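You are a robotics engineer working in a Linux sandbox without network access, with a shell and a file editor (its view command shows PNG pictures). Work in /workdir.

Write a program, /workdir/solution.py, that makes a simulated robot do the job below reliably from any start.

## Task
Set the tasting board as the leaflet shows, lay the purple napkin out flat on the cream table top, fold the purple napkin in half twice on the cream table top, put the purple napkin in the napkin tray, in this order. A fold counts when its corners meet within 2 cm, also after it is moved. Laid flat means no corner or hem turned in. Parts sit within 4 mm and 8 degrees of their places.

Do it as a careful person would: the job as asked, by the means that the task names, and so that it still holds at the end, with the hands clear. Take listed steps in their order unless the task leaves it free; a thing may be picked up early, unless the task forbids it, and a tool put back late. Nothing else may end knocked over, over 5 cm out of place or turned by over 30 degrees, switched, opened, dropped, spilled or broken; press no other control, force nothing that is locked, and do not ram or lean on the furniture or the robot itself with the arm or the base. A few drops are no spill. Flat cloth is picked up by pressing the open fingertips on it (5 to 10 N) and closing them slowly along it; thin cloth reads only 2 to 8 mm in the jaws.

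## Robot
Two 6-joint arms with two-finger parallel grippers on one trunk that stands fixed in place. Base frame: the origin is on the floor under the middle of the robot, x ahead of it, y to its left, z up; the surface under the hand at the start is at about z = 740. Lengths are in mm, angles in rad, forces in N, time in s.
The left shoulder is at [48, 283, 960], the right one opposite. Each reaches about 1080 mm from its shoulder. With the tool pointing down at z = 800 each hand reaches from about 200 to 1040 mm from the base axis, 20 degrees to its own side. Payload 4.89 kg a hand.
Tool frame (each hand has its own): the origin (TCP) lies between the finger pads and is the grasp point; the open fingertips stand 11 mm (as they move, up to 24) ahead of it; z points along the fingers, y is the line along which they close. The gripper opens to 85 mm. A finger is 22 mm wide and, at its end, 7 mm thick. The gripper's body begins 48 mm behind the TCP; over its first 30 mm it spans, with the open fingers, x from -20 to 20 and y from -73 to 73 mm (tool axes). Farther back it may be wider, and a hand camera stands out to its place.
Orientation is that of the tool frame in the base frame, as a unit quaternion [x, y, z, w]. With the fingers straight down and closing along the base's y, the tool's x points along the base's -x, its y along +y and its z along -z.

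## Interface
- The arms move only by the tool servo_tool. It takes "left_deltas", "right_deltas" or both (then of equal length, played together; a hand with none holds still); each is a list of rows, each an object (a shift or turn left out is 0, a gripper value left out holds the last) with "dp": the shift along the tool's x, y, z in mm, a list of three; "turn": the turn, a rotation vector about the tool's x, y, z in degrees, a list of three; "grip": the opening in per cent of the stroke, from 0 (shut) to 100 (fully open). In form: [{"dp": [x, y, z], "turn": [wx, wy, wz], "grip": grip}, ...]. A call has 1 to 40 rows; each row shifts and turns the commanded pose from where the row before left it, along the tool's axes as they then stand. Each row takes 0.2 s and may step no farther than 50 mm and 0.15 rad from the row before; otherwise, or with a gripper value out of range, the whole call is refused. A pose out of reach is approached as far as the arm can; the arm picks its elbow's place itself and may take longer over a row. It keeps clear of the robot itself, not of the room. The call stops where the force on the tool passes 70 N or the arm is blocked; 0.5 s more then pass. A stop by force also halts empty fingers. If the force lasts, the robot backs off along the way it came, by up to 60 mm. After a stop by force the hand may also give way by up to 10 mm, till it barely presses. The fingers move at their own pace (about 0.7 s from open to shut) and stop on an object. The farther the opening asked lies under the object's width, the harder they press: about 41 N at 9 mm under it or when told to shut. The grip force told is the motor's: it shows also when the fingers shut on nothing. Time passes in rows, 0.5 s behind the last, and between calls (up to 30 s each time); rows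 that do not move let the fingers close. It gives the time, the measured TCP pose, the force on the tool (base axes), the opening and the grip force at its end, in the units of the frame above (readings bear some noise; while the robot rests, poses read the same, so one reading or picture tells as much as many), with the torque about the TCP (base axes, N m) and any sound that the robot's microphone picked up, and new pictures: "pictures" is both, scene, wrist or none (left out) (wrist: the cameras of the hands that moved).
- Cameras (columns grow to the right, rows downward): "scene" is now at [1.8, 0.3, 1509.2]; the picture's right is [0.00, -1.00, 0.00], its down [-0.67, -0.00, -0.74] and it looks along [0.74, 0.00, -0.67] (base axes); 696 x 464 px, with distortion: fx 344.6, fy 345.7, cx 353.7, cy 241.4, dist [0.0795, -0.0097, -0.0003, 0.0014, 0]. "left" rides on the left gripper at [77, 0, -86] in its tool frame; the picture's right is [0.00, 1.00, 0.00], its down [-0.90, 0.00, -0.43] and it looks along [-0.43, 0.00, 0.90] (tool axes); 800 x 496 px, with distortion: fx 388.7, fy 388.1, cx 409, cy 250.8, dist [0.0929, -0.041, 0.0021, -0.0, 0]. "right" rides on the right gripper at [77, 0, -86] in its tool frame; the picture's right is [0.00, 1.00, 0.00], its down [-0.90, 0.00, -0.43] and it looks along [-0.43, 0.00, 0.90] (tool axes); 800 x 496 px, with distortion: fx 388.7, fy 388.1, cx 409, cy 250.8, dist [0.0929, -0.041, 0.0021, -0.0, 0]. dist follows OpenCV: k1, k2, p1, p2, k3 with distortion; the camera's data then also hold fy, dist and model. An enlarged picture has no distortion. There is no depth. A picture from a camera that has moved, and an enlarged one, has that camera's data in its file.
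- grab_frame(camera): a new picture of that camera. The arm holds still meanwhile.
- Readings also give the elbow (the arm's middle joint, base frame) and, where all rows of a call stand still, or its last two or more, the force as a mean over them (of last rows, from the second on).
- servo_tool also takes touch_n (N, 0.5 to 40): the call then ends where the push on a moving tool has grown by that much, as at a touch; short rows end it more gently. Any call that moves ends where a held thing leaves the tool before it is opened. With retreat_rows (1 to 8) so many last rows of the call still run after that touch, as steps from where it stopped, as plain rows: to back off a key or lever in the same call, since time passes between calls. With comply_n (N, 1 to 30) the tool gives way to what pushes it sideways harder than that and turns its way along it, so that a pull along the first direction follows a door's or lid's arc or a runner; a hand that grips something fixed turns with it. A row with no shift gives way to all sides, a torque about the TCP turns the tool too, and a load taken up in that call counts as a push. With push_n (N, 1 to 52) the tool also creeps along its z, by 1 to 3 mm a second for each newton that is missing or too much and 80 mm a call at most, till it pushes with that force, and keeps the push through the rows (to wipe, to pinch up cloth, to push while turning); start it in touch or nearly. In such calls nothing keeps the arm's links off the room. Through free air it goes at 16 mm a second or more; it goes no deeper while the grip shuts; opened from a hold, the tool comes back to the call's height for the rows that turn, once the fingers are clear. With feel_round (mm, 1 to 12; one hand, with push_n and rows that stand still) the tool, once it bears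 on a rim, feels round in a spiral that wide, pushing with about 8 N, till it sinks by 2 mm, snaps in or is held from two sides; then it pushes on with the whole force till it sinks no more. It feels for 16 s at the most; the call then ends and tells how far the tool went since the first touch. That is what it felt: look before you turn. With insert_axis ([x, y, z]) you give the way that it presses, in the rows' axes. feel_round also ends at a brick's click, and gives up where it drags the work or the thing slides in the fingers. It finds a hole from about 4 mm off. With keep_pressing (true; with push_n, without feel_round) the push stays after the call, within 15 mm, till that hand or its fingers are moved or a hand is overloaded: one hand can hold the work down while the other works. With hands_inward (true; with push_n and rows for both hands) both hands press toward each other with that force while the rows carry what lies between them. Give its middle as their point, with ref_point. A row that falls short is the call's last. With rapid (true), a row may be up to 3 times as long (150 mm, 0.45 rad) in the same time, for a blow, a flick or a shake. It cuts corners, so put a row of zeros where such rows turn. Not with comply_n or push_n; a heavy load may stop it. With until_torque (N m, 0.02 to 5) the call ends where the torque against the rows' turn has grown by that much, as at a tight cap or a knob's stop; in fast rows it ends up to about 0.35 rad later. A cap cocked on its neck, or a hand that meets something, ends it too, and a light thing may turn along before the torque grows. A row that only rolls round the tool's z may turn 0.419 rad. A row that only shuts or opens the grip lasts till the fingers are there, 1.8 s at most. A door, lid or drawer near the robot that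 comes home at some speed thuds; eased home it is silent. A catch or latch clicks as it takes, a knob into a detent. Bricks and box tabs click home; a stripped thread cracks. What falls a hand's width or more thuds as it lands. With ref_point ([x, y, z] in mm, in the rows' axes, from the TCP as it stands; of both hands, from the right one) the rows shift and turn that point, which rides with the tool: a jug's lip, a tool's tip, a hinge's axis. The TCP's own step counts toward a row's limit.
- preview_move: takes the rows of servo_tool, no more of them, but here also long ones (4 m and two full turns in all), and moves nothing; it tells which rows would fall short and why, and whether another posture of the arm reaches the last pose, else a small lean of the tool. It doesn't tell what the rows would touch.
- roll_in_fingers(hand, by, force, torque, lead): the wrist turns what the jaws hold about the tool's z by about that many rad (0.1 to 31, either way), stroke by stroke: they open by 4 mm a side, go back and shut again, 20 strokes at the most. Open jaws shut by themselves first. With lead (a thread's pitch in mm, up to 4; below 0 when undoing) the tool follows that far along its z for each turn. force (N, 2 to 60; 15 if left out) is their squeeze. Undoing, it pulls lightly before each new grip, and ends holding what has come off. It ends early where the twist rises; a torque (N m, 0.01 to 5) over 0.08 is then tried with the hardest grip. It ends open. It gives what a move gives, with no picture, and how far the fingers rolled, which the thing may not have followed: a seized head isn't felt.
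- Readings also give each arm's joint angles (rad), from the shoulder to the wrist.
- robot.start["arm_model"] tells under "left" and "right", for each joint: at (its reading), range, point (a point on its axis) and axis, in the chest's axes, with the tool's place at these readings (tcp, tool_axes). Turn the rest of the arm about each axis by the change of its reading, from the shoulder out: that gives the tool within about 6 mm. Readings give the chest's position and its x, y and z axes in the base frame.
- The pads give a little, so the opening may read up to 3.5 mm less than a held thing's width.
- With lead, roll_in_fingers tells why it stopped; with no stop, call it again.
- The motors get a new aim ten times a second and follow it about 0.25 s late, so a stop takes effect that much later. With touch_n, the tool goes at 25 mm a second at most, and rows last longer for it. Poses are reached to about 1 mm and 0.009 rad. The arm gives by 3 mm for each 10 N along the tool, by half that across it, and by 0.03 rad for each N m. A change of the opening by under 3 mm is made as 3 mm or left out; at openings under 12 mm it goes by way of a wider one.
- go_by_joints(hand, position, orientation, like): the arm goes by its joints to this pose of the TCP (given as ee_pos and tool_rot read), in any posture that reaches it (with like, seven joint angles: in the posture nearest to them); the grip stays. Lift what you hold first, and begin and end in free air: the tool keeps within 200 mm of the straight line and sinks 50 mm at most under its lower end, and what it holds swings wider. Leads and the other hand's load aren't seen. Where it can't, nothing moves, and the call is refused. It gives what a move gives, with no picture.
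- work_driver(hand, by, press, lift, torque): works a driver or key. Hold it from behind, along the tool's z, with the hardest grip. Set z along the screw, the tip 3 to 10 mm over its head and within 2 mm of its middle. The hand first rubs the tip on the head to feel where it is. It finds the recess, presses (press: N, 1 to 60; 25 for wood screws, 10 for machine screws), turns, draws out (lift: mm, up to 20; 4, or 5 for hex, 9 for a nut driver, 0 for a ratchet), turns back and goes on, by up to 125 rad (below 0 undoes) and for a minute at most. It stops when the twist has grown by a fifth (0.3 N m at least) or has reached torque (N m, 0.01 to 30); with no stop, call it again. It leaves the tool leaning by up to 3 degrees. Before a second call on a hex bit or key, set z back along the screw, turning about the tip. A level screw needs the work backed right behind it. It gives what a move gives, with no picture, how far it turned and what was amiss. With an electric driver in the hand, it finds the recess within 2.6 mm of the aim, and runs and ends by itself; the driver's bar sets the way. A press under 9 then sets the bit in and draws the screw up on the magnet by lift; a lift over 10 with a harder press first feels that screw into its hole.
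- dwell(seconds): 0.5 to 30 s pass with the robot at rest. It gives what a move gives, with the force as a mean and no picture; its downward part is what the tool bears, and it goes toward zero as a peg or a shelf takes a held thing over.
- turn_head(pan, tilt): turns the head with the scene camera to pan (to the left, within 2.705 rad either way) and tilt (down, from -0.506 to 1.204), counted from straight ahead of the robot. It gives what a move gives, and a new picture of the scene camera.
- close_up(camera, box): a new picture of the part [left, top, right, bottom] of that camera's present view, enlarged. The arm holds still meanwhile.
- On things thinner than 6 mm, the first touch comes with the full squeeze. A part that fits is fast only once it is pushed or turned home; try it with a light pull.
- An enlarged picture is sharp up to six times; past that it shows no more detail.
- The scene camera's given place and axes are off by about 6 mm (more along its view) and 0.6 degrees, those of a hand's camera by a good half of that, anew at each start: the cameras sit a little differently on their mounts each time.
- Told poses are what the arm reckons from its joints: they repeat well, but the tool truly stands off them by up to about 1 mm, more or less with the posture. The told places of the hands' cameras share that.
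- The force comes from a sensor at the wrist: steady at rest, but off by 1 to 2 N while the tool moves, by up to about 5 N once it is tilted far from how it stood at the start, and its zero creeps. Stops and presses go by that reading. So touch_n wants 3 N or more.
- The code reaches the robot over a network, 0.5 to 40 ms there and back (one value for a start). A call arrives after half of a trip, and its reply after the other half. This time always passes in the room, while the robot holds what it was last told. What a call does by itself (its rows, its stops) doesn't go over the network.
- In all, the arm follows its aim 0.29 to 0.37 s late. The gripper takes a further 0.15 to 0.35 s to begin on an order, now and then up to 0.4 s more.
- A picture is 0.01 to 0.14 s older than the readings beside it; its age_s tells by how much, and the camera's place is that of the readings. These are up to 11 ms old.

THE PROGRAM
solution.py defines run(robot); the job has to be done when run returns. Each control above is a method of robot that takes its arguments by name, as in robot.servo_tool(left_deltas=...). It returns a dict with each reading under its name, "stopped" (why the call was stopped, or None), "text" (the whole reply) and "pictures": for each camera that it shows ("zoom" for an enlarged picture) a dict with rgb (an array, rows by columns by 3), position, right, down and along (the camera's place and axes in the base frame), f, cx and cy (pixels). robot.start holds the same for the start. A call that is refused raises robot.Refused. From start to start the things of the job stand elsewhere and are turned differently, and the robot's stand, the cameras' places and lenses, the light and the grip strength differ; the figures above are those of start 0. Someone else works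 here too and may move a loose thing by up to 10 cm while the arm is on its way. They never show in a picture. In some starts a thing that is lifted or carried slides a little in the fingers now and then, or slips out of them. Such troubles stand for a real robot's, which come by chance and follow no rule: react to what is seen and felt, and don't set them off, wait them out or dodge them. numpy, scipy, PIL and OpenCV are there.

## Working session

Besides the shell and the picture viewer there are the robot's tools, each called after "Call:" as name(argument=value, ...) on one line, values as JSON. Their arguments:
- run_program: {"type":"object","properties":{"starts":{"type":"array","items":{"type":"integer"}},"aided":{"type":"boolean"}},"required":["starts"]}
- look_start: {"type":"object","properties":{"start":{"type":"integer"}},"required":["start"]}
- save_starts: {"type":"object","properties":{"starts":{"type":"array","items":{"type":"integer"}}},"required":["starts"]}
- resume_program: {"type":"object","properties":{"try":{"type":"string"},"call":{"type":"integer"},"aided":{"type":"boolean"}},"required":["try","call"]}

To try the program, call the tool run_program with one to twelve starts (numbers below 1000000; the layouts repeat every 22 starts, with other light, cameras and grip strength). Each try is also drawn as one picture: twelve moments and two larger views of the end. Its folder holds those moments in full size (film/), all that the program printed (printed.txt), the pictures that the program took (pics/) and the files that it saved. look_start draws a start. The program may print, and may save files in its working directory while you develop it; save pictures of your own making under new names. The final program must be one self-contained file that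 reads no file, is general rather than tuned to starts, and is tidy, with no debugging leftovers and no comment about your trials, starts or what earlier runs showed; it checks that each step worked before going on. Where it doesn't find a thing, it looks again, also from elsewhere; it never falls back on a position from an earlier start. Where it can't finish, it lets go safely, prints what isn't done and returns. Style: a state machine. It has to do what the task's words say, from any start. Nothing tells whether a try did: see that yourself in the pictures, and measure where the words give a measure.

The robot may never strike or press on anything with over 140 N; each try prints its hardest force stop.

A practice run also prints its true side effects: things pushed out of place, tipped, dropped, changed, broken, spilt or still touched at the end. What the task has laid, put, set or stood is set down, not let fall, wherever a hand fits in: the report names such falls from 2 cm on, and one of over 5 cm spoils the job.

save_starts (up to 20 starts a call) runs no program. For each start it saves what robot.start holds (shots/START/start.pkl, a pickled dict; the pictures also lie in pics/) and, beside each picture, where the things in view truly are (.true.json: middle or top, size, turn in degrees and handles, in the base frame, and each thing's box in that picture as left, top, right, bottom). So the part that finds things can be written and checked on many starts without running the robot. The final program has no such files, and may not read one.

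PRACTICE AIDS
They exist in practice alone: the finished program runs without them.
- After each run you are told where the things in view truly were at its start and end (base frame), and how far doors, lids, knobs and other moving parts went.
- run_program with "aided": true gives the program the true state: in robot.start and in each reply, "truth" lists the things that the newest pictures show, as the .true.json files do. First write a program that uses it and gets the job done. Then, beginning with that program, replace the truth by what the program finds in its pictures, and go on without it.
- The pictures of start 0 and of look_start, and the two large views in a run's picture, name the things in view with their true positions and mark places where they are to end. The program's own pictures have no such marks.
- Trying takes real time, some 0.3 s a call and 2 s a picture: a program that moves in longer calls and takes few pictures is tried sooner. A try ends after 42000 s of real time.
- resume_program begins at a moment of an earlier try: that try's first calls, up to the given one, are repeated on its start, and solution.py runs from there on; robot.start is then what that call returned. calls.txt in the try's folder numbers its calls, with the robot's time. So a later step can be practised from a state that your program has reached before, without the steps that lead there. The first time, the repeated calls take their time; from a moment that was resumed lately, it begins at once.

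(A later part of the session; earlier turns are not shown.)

```bash
cd /workdir; for s in 0 191 35 271 30 24 31 41 47 70 94 142; do echo == $s; grep -E '^(FORCED|stray|   TRUE|RIGID|STATE (lost|survey|recover_sign|set_sign)|PINCH)' runs/027_start$s/log.txt | sed -e 's/^PINCH.*/P/' -e 's/^STATE //' -e 's/^stray \([0-9.]*\) \(\[[^]]*\]\).*/fit \1/' -e 's/   TRUE/T/' -e 's/\.0\([],]\)/\1/g' | tr -s ' ' | tr '\n' ';' | sed 's/recover_sign;/\n   REC /g' | cut -c1-200 | head -9; echo; done
```

```text
== 0
survey;set_sign;set_sign;FORCED DROP 3 6 False;lost;survey;
   REC fit 0.78;T [734, -426, 770] -91.0 1 [740, 800] err [-1.1 0.1 1.5] yaw -91 tilt 0;P;P;lost;survey;
   REC fit 0.88;T [759, -528, 742] 11.0 90 [740, 745] err [-0.3 -0.3 1.4] yaw 12 tilt 90;P;P;
   REC fit 0.83;T [763, -522, 770] -8.0 0 [740, 800] err [-0.2 -0.9 0.9] yaw 172 tilt 1;set_sign;set_sign;set_sign;FORCED DROP 7 16 True;lost;survey;
   REC fit 0.88;T [779, -413, 748] -90.0 100 [740, 755] err [-1.2 -1.1 1.3] yaw 90 tilt 101;P;lost;survey;
   REC fit 0.87;T [840, -431, 742] -96.0 90 [740, 745] err [-1. -1. 1.2] yaw 84 tilt 90;P;P;
   REC fit 0.85;T [848, -466, 770] 177.0 0 [740, 800] err [-0.5 -0.4 1.5] yaw 178 tilt 0;set_sign;lost;survey;
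   REC fit 0.87;T [760, -550, 742] 137.0 90 [740, 745] err [-1.3 -0. 1.4] yaw 137 tilt 89;P;P;
   REC fit 0.83;T [765, -556, 770] -11.0 0 [740, 800] err [-1. -0.5 1.4] yaw 169 tilt 1;set_sign;lost;survey;

== 191
survey;survey;set_sign;set_sign;FORCED DROP 10 13 True;lost;survey;
   REC fit 0.92;T [764, -528, 742] -153.0 90 [740, 745] err [-0.3 -1.1 1.9] yaw -153 tilt 90;P;P;
   REC fit 0.91;T [773, -527, 742] 173.0 90 [740, 745] err [ 0.2 -1.4 2.1] yaw -6 tilt 91;P;P;
   REC fit 0.83;T [776, -498, 770] -7.0 0 [740, 800] err [ 0.1 -0.9 1.5] yaw -7 tilt 1;set_sign;set_sign;set_sign;FORCED DROP 9 13 True;lost;survey;
   REC fit 0.82;T [764, -306, 760] 61.0 90 [740, 780] err [ 0. -0.4 1.3] yaw -33 tilt 90;RIGID STUCK there is no room to stand a fallen sign up;survey;

== 35
survey;set_sign;set_sign;FORCED DROP 2 7 True;lost;survey;
   REC fit 0.87;T [735, -492, 742] -83.0 90 [740, 745] err [-1.4 1.4 1.6] yaw -83 tilt 89;P;P;
   REC fit 0.78;T [860, -570, 770] 169.0 0 [740, 800] err [-0.8 0.8 1.3] yaw 170 tilt 0;set_sign;set_sign;set_sign;FORCED DROP 4 15 False;lost;survey;
   REC fit 0.83;T [735, -425, 742] -89.0 90 [740, 745] err [-1. 1.4 1.3] yaw 91 tilt 89;P;P;
   REC fit 0.76;T [861, -559, 770] 170.0 0 [740, 800] err [-1.1 2. 1.8] yaw 170 tilt 0;set_sign;

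== 271
survey;set_sign;set_sign;FORCED DROP 6 9 False;lost;survey;
   REC fit 0.79;T [735, -451, 770] -83.0 0 [740, 800] err [-1. 1.3 0.9] yaw 97 tilt 1;set_sign;set_sign;set_sign;FORCED DROP 8 15 False;lost;survey;
   REC fit 0.76;T [724, -392, 742] -167.0 90 [740, 745] err [-1.5 1.2 1.7] yaw 13 tilt 89;P;P;lost;survey;
   REC fit 0.87;T [796, -391, 742] 177.0 90 [740, 745] err [-1.3 1.1 1.8] yaw 177 tilt 89;P;P;
   REC fit 0.85;T [765, -439, 770] 178.0 0 [740, 800] err [-1.8 0.8 1.8] yaw 0 tilt 0;set_sign;survey;
   REC fit 0.27;survey;
   REC fit 0.46;T [672, -389, 782] -90.0 8 [752, 812] err [-0.1 0.8 1.2] yaw 90 tilt 9;P;lost;survey;
   REC fit 0.26;survey;
   REC fit 0.25;survey;

== 30
survey;set_sign;set_sign;FORCED DROP 2 9 False;lost;survey;
   REC fit 0.88;T [902, -389, 742] -64.0 90 [740, 745] err [-0.8 0.9 1.6] yaw 116 tilt 90;P;P;
   REC fit 0.82;T [884, -451, 770] 178.0 0 [740, 800] err [-1.6 0.3 1.6] yaw 178 tilt 1;set_sign;set_sign;set_sign;FORCED DROP 6 14 True;lost;survey;
   REC fit 0.86;T [878, -470, 742] -174.0 90 [740, 745] err [-0.9 0.1 1.7] yaw -174 tilt 89;P;P;
   REC fit 0.81;T [884, -463, 770] -3.0 0 [740, 800] err [-1.2 0.5 1.7] yaw -3 tilt 0;set_sign;

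== 24
survey;set_sign;set_sign;FORCED DROP 7 11 True;lost;survey;
   REC fit 0.8;T [757, -337, 770] -86.0 0 [740, 800] err [-0.2 -1.7 0.9] yaw 93 tilt 0;set_sign;set_sign;set_sign;FORCED DROP 7 18 False;lost;survey;
   REC fit 0.82;T [805, -375, 760] 90.0 90 [740, 780] err [-0. -1. 0.8] yaw -63 tilt 89;P;lost;survey;
   REC fit 0.88;T [815, -398, 742] -173.0 90 [740, 745] err [-1. -1.6 1.4] yaw 7 tilt 89;P;P;
   REC fit 0.86;T [812, -402, 770] 1.0 0 [740, 800] err [-1.1 -1.3 1.4] yaw 1 tilt 0;set_sign;

== 31
survey;set_sign;set_sign;FORCED DROP 2 9 True;lost;survey;
   REC fit 0.9;T [788, -399, 742] -91.0 90 [740, 745] err [-0.8 -1.2 1.9] yaw 89 tilt 89;P;P;
   REC fit 0.82;T [776, -595, 770] 166.0 0 [740, 800] err [-0.8 -0.6 1.3] yaw -14 tilt 0;set_sign;set_sign;set_sign;FORCED DROP 6 17 False;lost;survey;
   REC fit 0.81;T [794, -370, 770] -96.0 0 [740, 800] err [-0.3 -1.4 1.6] yaw 84 tilt 1;set_sign;

== 41
survey;set_sign;set_sign;FORCED DROP 7 11 True;lost;survey;
   REC fit 0.8;T [837, -441, 760] 47.0 90 [740, 780] err [-0.4 2. 1.5] yaw 21 tilt 91;P;lost;survey;
   REC fit 0.88;T [863, -451, 742] 138.0 90 [740, 745] err [-1.3 1.4 1.2] yaw 138 tilt 89;P;P;
   REC fit 0.82;T [872, -487, 770] -5.0 0 [740, 800] err [-0.8 1.8 1.8] yaw 176 tilt 1;set_sign;set_sign;set_sign;FORCED DROP 8 11 True;lost;survey;
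   REC fit 0.82;T [819, -411, 742] -167.0 90 [740, 745] err [-0. 1.2 1.7] yaw -167 tilt 91;P;P;
   REC fit 0.83;T [872, -491, 770] 175.0 1 [740, 800] err [-0.1 1.3 0.9] yaw 176 tilt 1;set_sign;survey;

== 47
survey;lost;survey;lost;survey;set_sign;set_sign;FORCED DROP 4 6 True;lost;survey;
   REC fit 0.83;T [833, -456, 742] -78.0 90 [740, 745] err [-1.7 0.5 1.9] yaw 101 tilt 87;P;P;
   REC fit 0.85;T [884, -476, 770] 176.0 1 [740, 800] err [-1.7 0.6 1.6] yaw -4 tilt 1;set_sign;set_sign;set_sign;FORCED DROP 8 15 False;lost;survey;
   REC fit 0.23;survey;
   REC fit 0.55;T [781, -438, 782] 100.0 0 [752, 812] err [ 36.4 1.7 -11.2] yaw 98 tilt 0;T [819, -436, 770] -82.0 0 [740, 800] err [-1.6 -0.3 0.8] yaw 98 tilt 0;set_sign;lost;survey;
   REC fit 0.61;T [819, -436, 770] -82.0 0 [740, 800] err [-1.4 0. 0.6] yaw 98 tilt 1;set_sign;lost;survey;
   REC fit 0.8;T [812, -390, 760] 97.0 90 [740, 780] err [-1.7 -0.4 0.9] yaw 16 tilt 90;P;lost;survey;
   REC fit 0.81;T [812, -390, 760] 97.0 90 [740, 780] err [-1.8 -0.3 1.2] yaw 105 tilt 89;P;lost;survey;
   REC fit 0.8;T [812, -390, 760] 97.0 90 [740, 780] err [-1.7 -0.1 0.2] yaw 107 tilt 89;P;lost;survey;

== 70
survey;set_sign;set_sign;FORCED DROP 8 11 False;lost;survey;
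   REC stray -0.34 [ 750.3 -364. 710.4] [[-0.01, -0.99, 0.13], [-0.99, -0.01, -0.16], [0.16, -0.13, -0.98]];survey;
   REC fit 0.84;T [715, -513, 754] -110.0 72 [740, 768] err [-1.3 0.5 2.1] yaw -110 tilt 71;P;P;
   REC fit 0.77;T [860, -510, 770] 173.0 1 [740, 800] err [-0.6 0.4 1.7] yaw -7 tilt 1;set_sign;set_sign;set_sign;FORCED DROP 12 21 False;lost;survey;
   REC fit 0.78;T [726, -481, 742] -152.0 90 [740, 745] err [-0.5 1.3 2. ] yaw -152 tilt 89;P;P;
   REC fit 0.79;T [860, -511, 770] 174.0 0 [740, 800] err [-0.3 0.8 2.1] yaw 175 tilt 0;set_sign;survey;
   REC fit 0.41;T [671, -489, 782] -90.0 8 [752, 812] err [-0. -0.2 0.8] yaw 90 tilt 9;P;P;
   REC fit 0.46;T [776, -550, 770] -10.0 0 [740, 800] err [-0.1 1.1 1.7] yaw 171 tilt 0;set_sign;

== 94
survey;set_sign;set_sign;FORCED DROP 3 12 True;lost;survey;
   REC fit 0.87;T [745, -436, 742] 157.0 90 [740, 745] err [-0.1 -1.9 1.6] yaw 156 tilt 88;P;P;
   REC fit 0.84;T [884, -439, 770] -1.0 1 [740, 800] err [-0.7 -0.9 1.3] yaw 179 tilt 0;set_sign;set_sign;set_sign;FORCED DROP 5 12 True;lost;survey;
   REC fit 0.81;T [752, -289, 770] -165.0 0 [740, 800] err [-0.3 -2. 1.6] yaw -164 tilt 1;set_sign;

== 142
survey;survey;set_sign;set_sign;FORCED DROP 9 15 True;lost;survey;
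   REC fit 0.7;T [703, -331, 786] 152.0 34 [750, 822] err [ 0.9 -2.1 1.5] yaw 153 tilt 33;P;P;
   REC fit 0.85;T [776, -453, 770] -2.0 1 [740, 800] err [ 0.2 -2. 1.5] yaw -3 tilt 1;set_sign;
   REC fit 0.63;T [857, -18, 778] -104.0 10 [748, 808] err [ 1.9 -2. 1.4] yaw -103 tilt 8;set_sign;
   REC fit 0.81;T [849, -78, 778] -103.0 10 [748, 808] err [ 1.1 -1.5 1.7] yaw 76 tilt 9;set_sign;FORCED DROP 8 14 True;lost;survey;
   REC fit 0.81;T [720, -196, 770] 166.0 0 [740, 800] err [ 1. -1.2 1.6] yaw 166 tilt 1;set_sign;
```

```bash
cd /workdir; ls; wc -l src/*.py; cat src/g_cloth.py
```

```text
__pycache__
dev
pics
runs
shots
solution.py
src
src_024
src_026
src_027
start0
   112 src/a_head.py
   184 src/b_see.py
   259 src/c_find.py
   136 src/c_look.py
   188 src/d_arm.py
   113 src/e_plan.py
   616 src/f_job.py
   442 src/g_cloth.py
    40 src/z_run.py
  2090 total


# ------------------------------------------------------------------ handling cloth

def kept_apart(paths):
    """The paths of upright hands, spread sideways wherever the two wrists would meet."""
    if len(paths) < 2:
        return paths
    ahead, aside, _ = np.array([left.tip - right.tip for left, right in zip(paths["left"], paths["right"])]).T
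    lacks = np.maximum(np.sqrt(118 ** 2 - np.clip(abs(ahead) - 100, 0, 118) ** 2) - aside, 0)
    return {hand: [pose.at(pose.tip[:2] + SIDE[hand] * lack / 2 * LEFT) for pose, lack in zip(paths[hand], lacks)]
            for hand in HANDS}


class Fingers:
    """What the hands do with cloth. Where both hands are named, they work together.

    Cloth is moved over the table under the fingertips, and picked up where it overhangs the table's edge.
    """

    PUSH = 9.0                            # N
    TIP_BACK = 3.0                        # the fingertips shut this far in front of the table's edge
    ARC = ((0.05, 0.2), (0.25, 0.8), (0.47, 1.0), (0.62, 0.84), (0.74, 0.62), (0.88, 0.3), (0.97, 0.1), (1.0, 0.0))

    def __init__(self, arms):
        self.arms = arms
        self.splay = 0.0                  # turns hands that point ahead toward each other, which keeps the elbows apart

    def shove(self, paths, opening):
        """Press the fingertips on the cloth at the first pose of each path and slide it through the others."""
        arms, paths = self.arms, kept_apart(paths)
        hovers = {hand: path[0].at(z=path[0].tip[2] + 10 - TIP_AHEAD + fingers_ahead(opening)) for hand, path in paths.items()}
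        arms.travel({hand: pose.at(z=pose.tip[2] + 30) for hand, pose in hovers.items()}, grip=opening)
        arms.follow({hand: [pose] for hand, pose in hovers.items()}, step=12)
        arms.servo({hand: [{}] * 4 for hand in paths}, push_n=self.PUSH)
        arms.sunk = dict.fromkeys(HANDS, 0.0)
        arms.follow({hand: [pose.at(z=arms.pose(hand).tip[2]) for pose in path[1:] + path[-1:]]
                     for hand, path in paths.items()}, step=12, push_n=self.PUSH)
        self.rise(paths)

    def rise(self, hands):
        """Lift the hands off the cloth; a stop as the cloth leaves the fingertips is no reason to stay."""
        for _ in range(3):
            poses = {hand: self.arms.pose(hand) for hand in hands}
            if self.arms.follow({hand: [pose.at(z=pose.tip[2] + up) for up in (12, 60)] for hand, pose in poses.items()}, step=20):
                return

    def pointing(self, hand, place, z, lean):
        """A hand whose fingers lean ahead by so much and close across a hem that runs sideways."""
        turn = -SIDE[hand] * self.splay * np.clip(lean / 50, 0, 1)
        return hand_pose(place, z, turn - 90 * SIDE[hand], lean * along(turn))

    def scoop(self, front, ys, top):
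        """Take the overhanging cloth between a finger that rises from below and one that stays at the height top."""
        if len(ys) > 1:
            self.splay = np.clip((300 - ys["left"] + ys["right"] - 0.6 * abs(ys["left"] + ys["right"])) / 12, 0, 12)
        else:
            self.splay = 0.0

        def pose(hand, x, z, opening):
            lean = 65 - max(SIDE[hand] * ys[hand] - 240, 0) / 10 - 0.3 * max(-16 - x, 0)
            ahead, up = along(lean) * opening / 2
            place = np.array([front + x - 11 * along(self.splay)[1], ys[hand]]) + ahead * along(-SIDE[hand] * self.splay)
            return self.pointing(hand, place, TABLE + z + up, lean)

        def go(way, opening, step):
            return self.arms.follow({hand: [pose(hand, x, z, opening) for x, z in way] for hand in ys}, step, opening)

        wide, narrow, x = top - TABLE + 32, max(top - TABLE + 4, 14), -self.TIP_BACK
        self.arms.travel({hand: pose(hand, -10, 110, wide) for hand in ys}, grip=wide)
        if not (go([(-52, 30), (-48, -27), (-16, -32)], wide, 35) and go([(x - 1, -32)], wide, 6)):
            return False
        for z, share in ((-20, 0.3), (-10, 0.7), (-1, 1.0)):
            go([(x - 1, z)], wide + (narrow - wide) * share, 5)
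        go([(x, 4)] * 5, 0, 5)
        for _ in range(2):
            if max(self.arms.width(hand) for hand in ys) > 8:
                self.arms.servo({hand: [{"grip": 0}] for hand in ys})
        return self.holding(ys)

    def holding(self, hands):
        return all(0.8 < self.arms.width(hand) < 18 for hand in hands)

    def lead(self, paths, step):
        """Move the held cloth; tells whether every hand still has it."""
        paths = {hand: [within_reach(hand, pose) for pose in path] for hand, path in paths.items()}
        return self.arms.follow(paths, step) and self.holding(paths)

    def arcs(self, starts, ends, z, peak):
        """The ways of the two hands that fold cloth over; they rise by the share peak of their length."""
        return {hand: [self.pointing(hand, start + (end - start) * share, z + (end - start)[0] * peak * height,
                                     65 - 80 * min(share / 0.74, 1)) for share, height in self.ARC]
                for hand, start, end in zip(HANDS, starts, ends)}

    def let_go(self, hands, way, sweep):
        """Open the fingers and draw them off the cloth's edge, which they brush out along the way."""
        poses = {hand: self.arms.pose(hand) for hand in hands}

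        def drawn(steps):
            return {hand: [within_reach(hand, pose.at(pose.tip[:2] + way * ahead, pose.tip[2] + up)) for ahead, up in steps]
                    for hand, pose in poses.items()}

        self.arms.follow(drawn([(8, 2)] * 4), grip=max(22, *(self.arms.width(hand) + 12 for hand in hands)))
        self.arms.follow(drawn([(8 + sweep, 3), (22 + sweep, 30), (22 + sweep, 75)]), step=10)


def work_place(front, lane):
    """The part of the table over which the napkin is spread, turned and folded."""
    return Block(np.array([front + 160, lane, 0]), (320, 290), 22, TABLE)


def room_beside(place, pose, size):
    return gap(placed(traced(rectangle(size), 10), pose), place.pose, place.size).min() - place.radius


def plan_room(scene):
    """The y of the napkin's work place, and the shift that takes the empty sign holder out of it."""
    front, options = scene.table[0] - TABLE_SIZE[0] / 2, []
    shifts = sorted((np.array([x, y, 0.0]) for x, y in product(range(0, 61, 20), range(0, -241, -10))), key=length)
    outline = raised(placed(traced(rectangle(HOLDER_SIZE), 15), scene.holder), TABLE)
    others = scene.blocks("holder", "napkin")
    shifts = [shift for shift in shifts if not shift.any() or (
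        min(clearance(outline + shift * share, others) for share in (0.5, 1)) > 8
        and gap(outline + shift, scene.table, TABLE_SIZE).max() < -10
        and overreach("right", hand_pose(scene.holder + shift, TABLE + 45)) < -15)]
    for lane in range(-170, 171, 5):
        place = work_place(front, lane)
        room = min(room_beside(place, scene.tray, TRAY_SIZE), room_beside(place, scene.board, BOARD_SIZE) - 40)
        shift = min(shifts, key=lambda shift: length(shift) + 50 * max(8 - room_beside(place, scene.holder + shift, HOLDER_SIZE), 0))
        room = min(room, room_beside(place, scene.holder + shift, HOLDER_SIZE))
        options.append((0.2 * abs(lane) + 0.3 * length(shift) + 40 * shift.any() + 50 * max(4 - room, 0) - min(room, 25), lane, shift))
    return min(options, key=lambda option: option[0])[1:]


class NapkinWork:
    """The states that spread, fold and stow the napkin. Each returns the next state."""

    def make_room(self):
        self.count("make room for the napkin", 6)
        scene = self.scene
        scene.lane, shift = plan_room(scene)
        log("LANE", scene.lane, shift) #DBG
        if shift.any() and room_beside(work_place(scene.table[0] - TABLE_SIZE[0] / 2, scene.lane), scene.holder, HOLDER_SIZE) < 2:
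            if self.holder_home is None:
                self.holder_home = scene.holder
            self.move_holder(scene.holder + shift)
            return self.make_room
        self.arms.park("right")
        scene.see_front()
        return self.inspect

    def move_holder(self, goal):
        """Slide the empty sign holder by its rails, and see where it has come to."""
        arms, scene = self.arms, self.scene
        arms.park("left")
        arms.travel({"right": within_reach("right", hand_pose(scene.holder[:2], TABLE + 160))}, grip=STROKE)
        if scene.see_holder("right"):
            start = scene.holder
            grip = self.best_grip(start[:2], HOLDER_FLOOR + 2, [nearest(start[2], -90), nearest(start[2], 90)], 36, "holder")
            arms.travel({"right": grip.at(z=grip.tip[2] + 20)}, grip=36)
            if arms.move("right", grip, touch_n=6):
                arms.grip("right", 0)
            if arms.holds("right", 11, 21):
                turn = wrap(goal[2] - start[2], 180)
                self.lead([within_reach("right", hand_pose(goal[:2], grip.tip[2], grip.yaw + turn, turned(grip.lean, turn)))], 12)
                scene.holder = goal
            self.let_go(36, 25)
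            arms.travel({"right": within_reach("right", hand_pose(scene.holder[:2], TABLE + 160))}, grip=STROKE)
            if scene.see_holder("right"):
                return
        scene.survey()

    def inspect(self):
        """See how the napkin lies, and choose what brings it on."""
        self.count("fold the napkin" if SPREAD in self.done else "lay the napkin flat", 18)
        scene = self.scene
        self.done.discard(FOLD)
        self.outline = scene.see_napkin()
        sheet = self.sheet = four_sided(self.outline)
        log("SHEET", sheet.depths, sheet.widths, sheet.lack, sheet.bulge, "area", cv2.contourArea(np.float32(self.outline)) / NAPKIN ** 2) #DBG
        if self.outline[:, 0].min() < scene.front + 2:
            return self.draw_back
        flaw = max(sheet.misfit(NAPKIN, NAPKIN) - 3, sheet.lack, sheet.bulge - 1)
        if flaw < 9 + 3 * np.clip(self.tries["lay-outs"] - 2, 0, 3):
            self.done.add(SPREAD)
            return self.fold_once
        if SPREAD in self.done:
            if gap(sheet.centre, scene.tray, TRAY_SIZE) < 0:
                return self.check_tray
            if sheet.folded_to(HALF_NAPKIN, NAPKIN):
                return self.turn_strip
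            if sheet.folded_to(NAPKIN, HALF_NAPKIN):
                return self.fold_again
            if sheet.folded_to(HALF_NAPKIN, HALF_NAPKIN):
                self.done.add(FOLD)
                return self.stow if self.hems_near else self.turn_square
        return self.spread

    def put_down(self):
        """A hand has missed or lost the cloth: lay what is still held on the table and look again."""
        arms, scene, fingers = self.arms, self.scene, self.fingers
        tips = {hand: arms.pose(hand).tip for hand in HANDS}
        low = [hand for hand in HANDS if tips[hand][2] < TABLE + 20]
        holders = [hand for hand in HANDS if fingers.holding([hand])]
        if low:
            fingers.let_go(low, AHEAD if tips[low[0]][0] > scene.front + 20 else -AHEAD, 12)
        elif holders:
            arms.park(*(hand for hand in HANDS if hand not in holders))
            aside = scene.lane - np.mean([tips[hand][1] for hand in holders])
            fingers.lead({hand: [fingers.pointing(hand, (scene.front + x, tips[hand][1] + aside), z, 0)
                                 for x, z in ((150, max(tips[hand][2], TABLE + 150)), (300, TABLE + 10))]
                          for hand in holders}, 18)
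            fingers.let_go(holders, AHEAD, 6)
        return self.inspect

    # -- moving the napkin over the table

    def slide(self, shift, turn=0.0):
        """Move the napkin as a whole: turn it about its middle and shift it."""
        sheet, quarter_turn = self.sheet, abs(turn) > 45
        depth, width = (sheet.depths.mean(), sheet.widths.mean())[::-1 if quarter_turn else 1]
        if width > 220:
            lead = 55 * np.sign(shift[0]) * (depth > 220 and not quarter_turn)
            holds = {hand: (lead * AHEAD + turned(SIDE[hand] * 95 * LEFT, -turn / 2), -90 * SIDE[hand] - turn / 2) for hand in HANDS}
        elif depth > 220:
            stagger = np.array([105 if sheet.centre[1] + shift[1] > 1 else -105, 25])
            holds = {hand: (turned(SIDE[hand] * stagger + 10 * AHEAD, -turn), -turn) for hand in HANDS}
        else:
            holds = {"left": (np.zeros(2), -turn / 2)}
        paths = {hand: [] for hand in holds}
        for share, (hand, (offset, yaw)) in product(np.linspace(0, 1, int(abs(turn) / 10) + 2), holds.items()):
            place = sheet.centre + shift * share ** (3 if quarter_turn else 1) + turned(offset, turn * share)
            paths[hand].append(hand_pose((max(place[0], self.scene.front + 18), place[1]), TABLE, yaw + turn * share))
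        self.fingers.shove(paths, 70 if min(depth, width) > 220 or len(holds) == 1 else 60)

    def draw_back(self):
        """Draw cloth that hangs over the edge back onto the table."""
        if max(self.sheet.lack, self.sheet.bulge) < 25:
            self.slide(35 * AHEAD)
        else:
            middle = self.outline.mean(0)
            pose = hand_pose((max(middle[0], self.scene.front + 45), middle[1]), TABLE, -90)
            self.fingers.shove({"left": [pose, pose.at(pose.tip[:2] + 45 * AHEAD)]}, 50)
        return self.inspect

    def bring_to_edge(self, overhang, y):
        """Slide the napkin until its near side overhangs the table's edge at y; tells whether it got there unspoilt."""
        scene, depths, width = self.scene, self.sheet.depths, self.sheet.widths.mean()
        for _ in range(5):
            sheet = self.sheet
            turn = 90 - heading(sheet.near[0] - sheet.near[1])
            shift = np.array([scene.front - overhang, y]) - sheet.centre - turned(sheet.near.mean(0) - sheet.centre, turn)
            log("EDGE", shift, turn) #DBG
            if abs(sheet.near[:, 0] - scene.front + overhang).max() < 4 and abs(shift[1]) < 15:
                return True
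            self.slide(shift + 2 * unit(shift), turn)
            seen = four_sided(scene.see_napkin())
            if abs(seen.widths[0] - width) > 20 or abs(seen.depths - depths).max() > 45:
                return False
            near = seen.far + unit(seen.near - seen.far) * depths[:, None]
            self.sheet = seen._replace(corners=np.array([seen.far[0], *near, seen.far[1]]))
        return False

    # -- spreading

    def spread(self):
        """A near hem that lies straight can be lifted. One that stays short has a side turned in."""
        hem, tugs = near_hem(self.outline), self.tries["tugs"]
        chord = hem[0] - hem[-1]
        log("HEM", hem[0], hem[-1], len(hem)) #DBG
        if chord[1] > NAPKIN - 14 - 25 * max(tugs - 1, 0) and abs(chord[0]) < 50:
            self.tries["tugs"] = 0
            return self.lay_out
        self.tries["tugs"] += 1
        if tugs == 1 and self.tries["lay-outs"] and cv2.contourArea(np.float32(self.outline)) > 0.6 * NAPKIN ** 2:
            return self.turn_sheet
        return self.straighten_hem

    def turn_sheet(self):
        """Turn another hem toward the table's edge."""
        goal = np.array([self.scene.front + HALF_NAPKIN + 20, self.scene.lane])
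        self.slide(goal - self.sheet.centre, -90.0 if goal[1] > 1 else 90.0)
        return self.inspect

    def straighten_hem(self):
        """Draw the two near corners apart and toward the table's edge."""
        scene, hem = self.scene, near_hem(self.outline)
        left, right = (tip + 13 * inward(self.outline, tip) for tip in hem[[0, -1]])
        middle, spacing, turn = (left + right) / 2, length(left - right), wrap(heading(left - right) - 90)
        paths = {hand: [] for hand in HANDS}
        for share, hand in product(np.linspace(0, 1, 7), HANDS):
            early, late = min(2 * share, 1), share ** 2
            centre = middle + (np.array([scene.front + 36, scene.lane]) - middle) * [late, early]
            place = centre + turned(LEFT, turn * (1 - late)) * SIDE[hand] * (spacing + (NAPKIN - 10 - spacing) * early) / 2
            place[0] = max(place[0], scene.front + (20 if share else 0))
            paths[hand].append(hand_pose(place, TABLE, np.clip(turn * (1 - late), -60, 60) - 90 * SIDE[hand]))
        self.fingers.shove(paths, 16)
        return self.inspect

    def lay_out(self):
        """Lift the napkin by its near hem and draw it over the table's edge until it lies spread."""
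        scene, fingers, hem = self.scene, self.fingers, near_hem(self.outline)
        overhang, inset = 22, 22
        half = np.clip(length(hem[0] - hem[-1]) / 2 - inset, 66, HALF_NAPKIN - inset)
        spots, ys = {"left": hem[inset], "right": hem[-inset]}, {hand: scene.lane + SIDE[hand] * half for hand in HANDS}
        fingers.shove({hand: [hand_pose(place + [48, -8 * SIDE[hand]], TABLE, -90 * SIDE[hand])
                              for place in (spots[hand], np.array([scene.front - overhang - 2, ys[hand]]))]
                       for hand in HANDS}, 16)
        held = fingers.scoop(scene.front, ys, TABLE + 8)
        debug_hands("scooped") #DBG
        if not held:
            return self.put_down
        end = NAPKIN + 12 - overhang + fingers.TIP_BACK
        lift = ((-3, 40, 60), (0, 170, 30), (-15, 325, 0), (-45, 325, 0), (-45, 140, 0))
        draw = ((30, 60, -10), (end - 40, 22, -10), (end, 6, -10))
        for way, step in ((lift, 30), (draw, 18)):
            if not fingers.lead({hand: [fingers.pointing(hand, (scene.front + x, ys[hand]), TABLE + z, lean) for x, z, lean in way]
                                 for hand in HANDS}, step):
                return self.put_down
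        debug_hands("lay") #DBG
        fingers.let_go(HANDS, AHEAD, 6)
        self.tries["lay-outs"] += 1
        return self.inspect

    # -- folding

    def fold(self, layers, y):
        """Lay the near side onto the far side, again if that has dragged the lower layer along."""
        scene, fingers = self.scene, self.fingers
        if not self.bring_to_edge(20, y):
            return self.inspect
        near, far = self.sheet.near, self.sheet.far
        ys = {hand: near[:, 1].mean() + SIDE[hand] * max(self.sheet.widths[1] / 2 - 17, 58) for hand in HANDS}
        held = fingers.scoop(scene.front, ys, TABLE + 2 + 4 * layers)
        debug_hands("scooped") #DBG
        if not held:
            return self.put_down
        starts = np.array([self.arms.pose(hand).tip[:2] for hand in HANDS])
        ends = far + (starts - near) * [-1, 1] - (2 * layers - 1) * AHEAD
        dragged, arcs = np.zeros((2, 2)), None
        for peak in (0.485, 0.51, 0.535):
            last, arcs = arcs, fingers.arcs(starts + dragged, ends + dragged, TABLE + 5 + 4 * layers, peak)
            if not fingers.lead({hand: last[hand][-2:2:-1] + arcs[hand][2:] for hand in HANDS} if last else arcs, 16):
                return self.put_down
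            debug_hands("over") #DBG
            drags = np.array([scene.see_drag(hand, x) for hand, x in zip(HANDS, (far + dragged)[:, 0])])
            log("DRAG", drags, "far", (far + dragged)[:, 0], "depth", (starts - near)[:, 0]) #DBG
            if abs(drags).max() < 7:
                break
            dragged[:, 0] += drags
        fingers.let_go(HANDS, AHEAD, 0)
        return self.inspect

    def fold_once(self):
        return self.fold(1, self.scene.lane)

    def strip_place(self):
        """The y at which the strip is folded: aside from the robot's middle, so that the arms have room."""
        lane = self.scene.lane
        return np.clip(100 if lane > 0 else -100, lane - 70, lane + 70)

    def turn_strip(self):
        """Turn the once folded napkin so that a short side faces the table's edge."""
        sheet, goal = self.sheet, np.array([self.scene.front + HALF_NAPKIN + 18, self.strip_place()])
        self.slide(goal - sheet.centre, (0 if goal[1] > 0 else 180) - heading(sheet.near[0] - sheet.near[1]))
        return self.inspect

    def fold_again(self):
        self.hems_near = False
        return self.fold(2, self.strip_place())

    # -- into the tray

    def turn_square(self):
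        """Turn the folded napkin round. Held by the side opposite its last crease, its layers cannot shift."""
        self.slide(np.array([self.scene.front + HALF_NAPKIN, self.strip_place()]) - self.sheet.centre, 180.0)
        self.hems_near = True
        return self.inspect

    def stow(self):
        """Carry the folded napkin by its four hems and lay it in the tray."""
        self.count("put the napkin in the tray", 5)
        arms, scene, fingers = self.arms, self.scene, self.fingers
        if not self.bring_to_edge(VARIANT["overhang"], self.strip_place()):
            return self.inspect
        if not fingers.scoop(scene.front, {"left": self.sheet.near[:, 1].mean()}, TABLE + 18):
            return self.put_down
        self.hems_near = False
        debug_hands("scooped") #DBG

        def over_tray(ahead, z, lean, aside=0.0):
            way = nearest(scene.tray[2], 180, 90)
            return hand_pose(scene.tray[:2] + turned((ahead, aside), way), TRAY_FLOOR + z, way - 270, -lean * along(way))

        start = arms.pose("left").tip[:2]
        lift = [fingers.pointing("left", start + x * AHEAD, TABLE + z, lean) for x, z, lean in ((25, 50, 55), (90, 160, 20), (100, 200, 10))]
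        if not fingers.lead({"left": lift}, 18):
            return self.put_down
        for ahead, aside in ((0, 0), (60, 90), (60, -90)):
            if not fingers.lead({"left": [over_tray(ahead, 230, 10, aside)]}, 18):
                return self.put_down
            if scene.see_tray("left"):
                break
        else:
            self.put_down()
            scene.survey()
            return self.inspect
        log("TRAY", scene.tray) #DBG
        way = VARIANT["way"]
        if not fingers.lead({"left": [over_tray(*step) for step in way]}, 14):
            return self.put_down
        debug_hands("in tray") #DBG
        fingers.let_go(["left"], along(nearest(scene.tray[2], 180, 90)), 8)
        return self.check_tray

    def check_tray(self):
        """See that the napkin lies folded within the tray's rim."""
        self.count("lay the napkin within the tray", 6)
        scene = self.scene
        outline = scene.see_napkin(scene.tray[:2], TRAY_FLOOR + 5)
        sheet = four_sided(outline)
        scene.see_tray("left")
        log("STOWED", sheet.depths, sheet.widths, sheet.lack, sheet.bulge, local(sheet.centre, scene.tray), gap(outline, scene.tray, TRAY_SIZE).max()) #DBG
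        if gap(sheet.centre, scene.tray, TRAY_SIZE) > 0:
            return self.inspect
        if gap(outline, scene.tray, TRAY_SIZE).max() > -2:
            pose = hand_pose(sheet.centre, TRAY_FLOOR + 3, nearest(scene.tray[2], 0, 90))
            self.fingers.shove({"left": [within_reach("left", pose), within_reach("left", pose.at(scene.tray[:2]))]}, 60)
            return self.check_tray
        self.done.add(STOW)
        if sheet.misfit(HALF_NAPKIN, HALF_NAPKIN) < 18 and sheet.lack < 25:
            self.done.add(FOLD)
        else:
            self.done.discard(FOLD)
        return self.tidy_up

    def tidy_up(self):
        if self.holder_home is not None and length(self.scene.holder[:2] - self.holder_home[:2]) > 15:
            self.count("put the sign holder back", 4)
            self.move_holder(self.holder_home)
            return self.tidy_up
        return None
```

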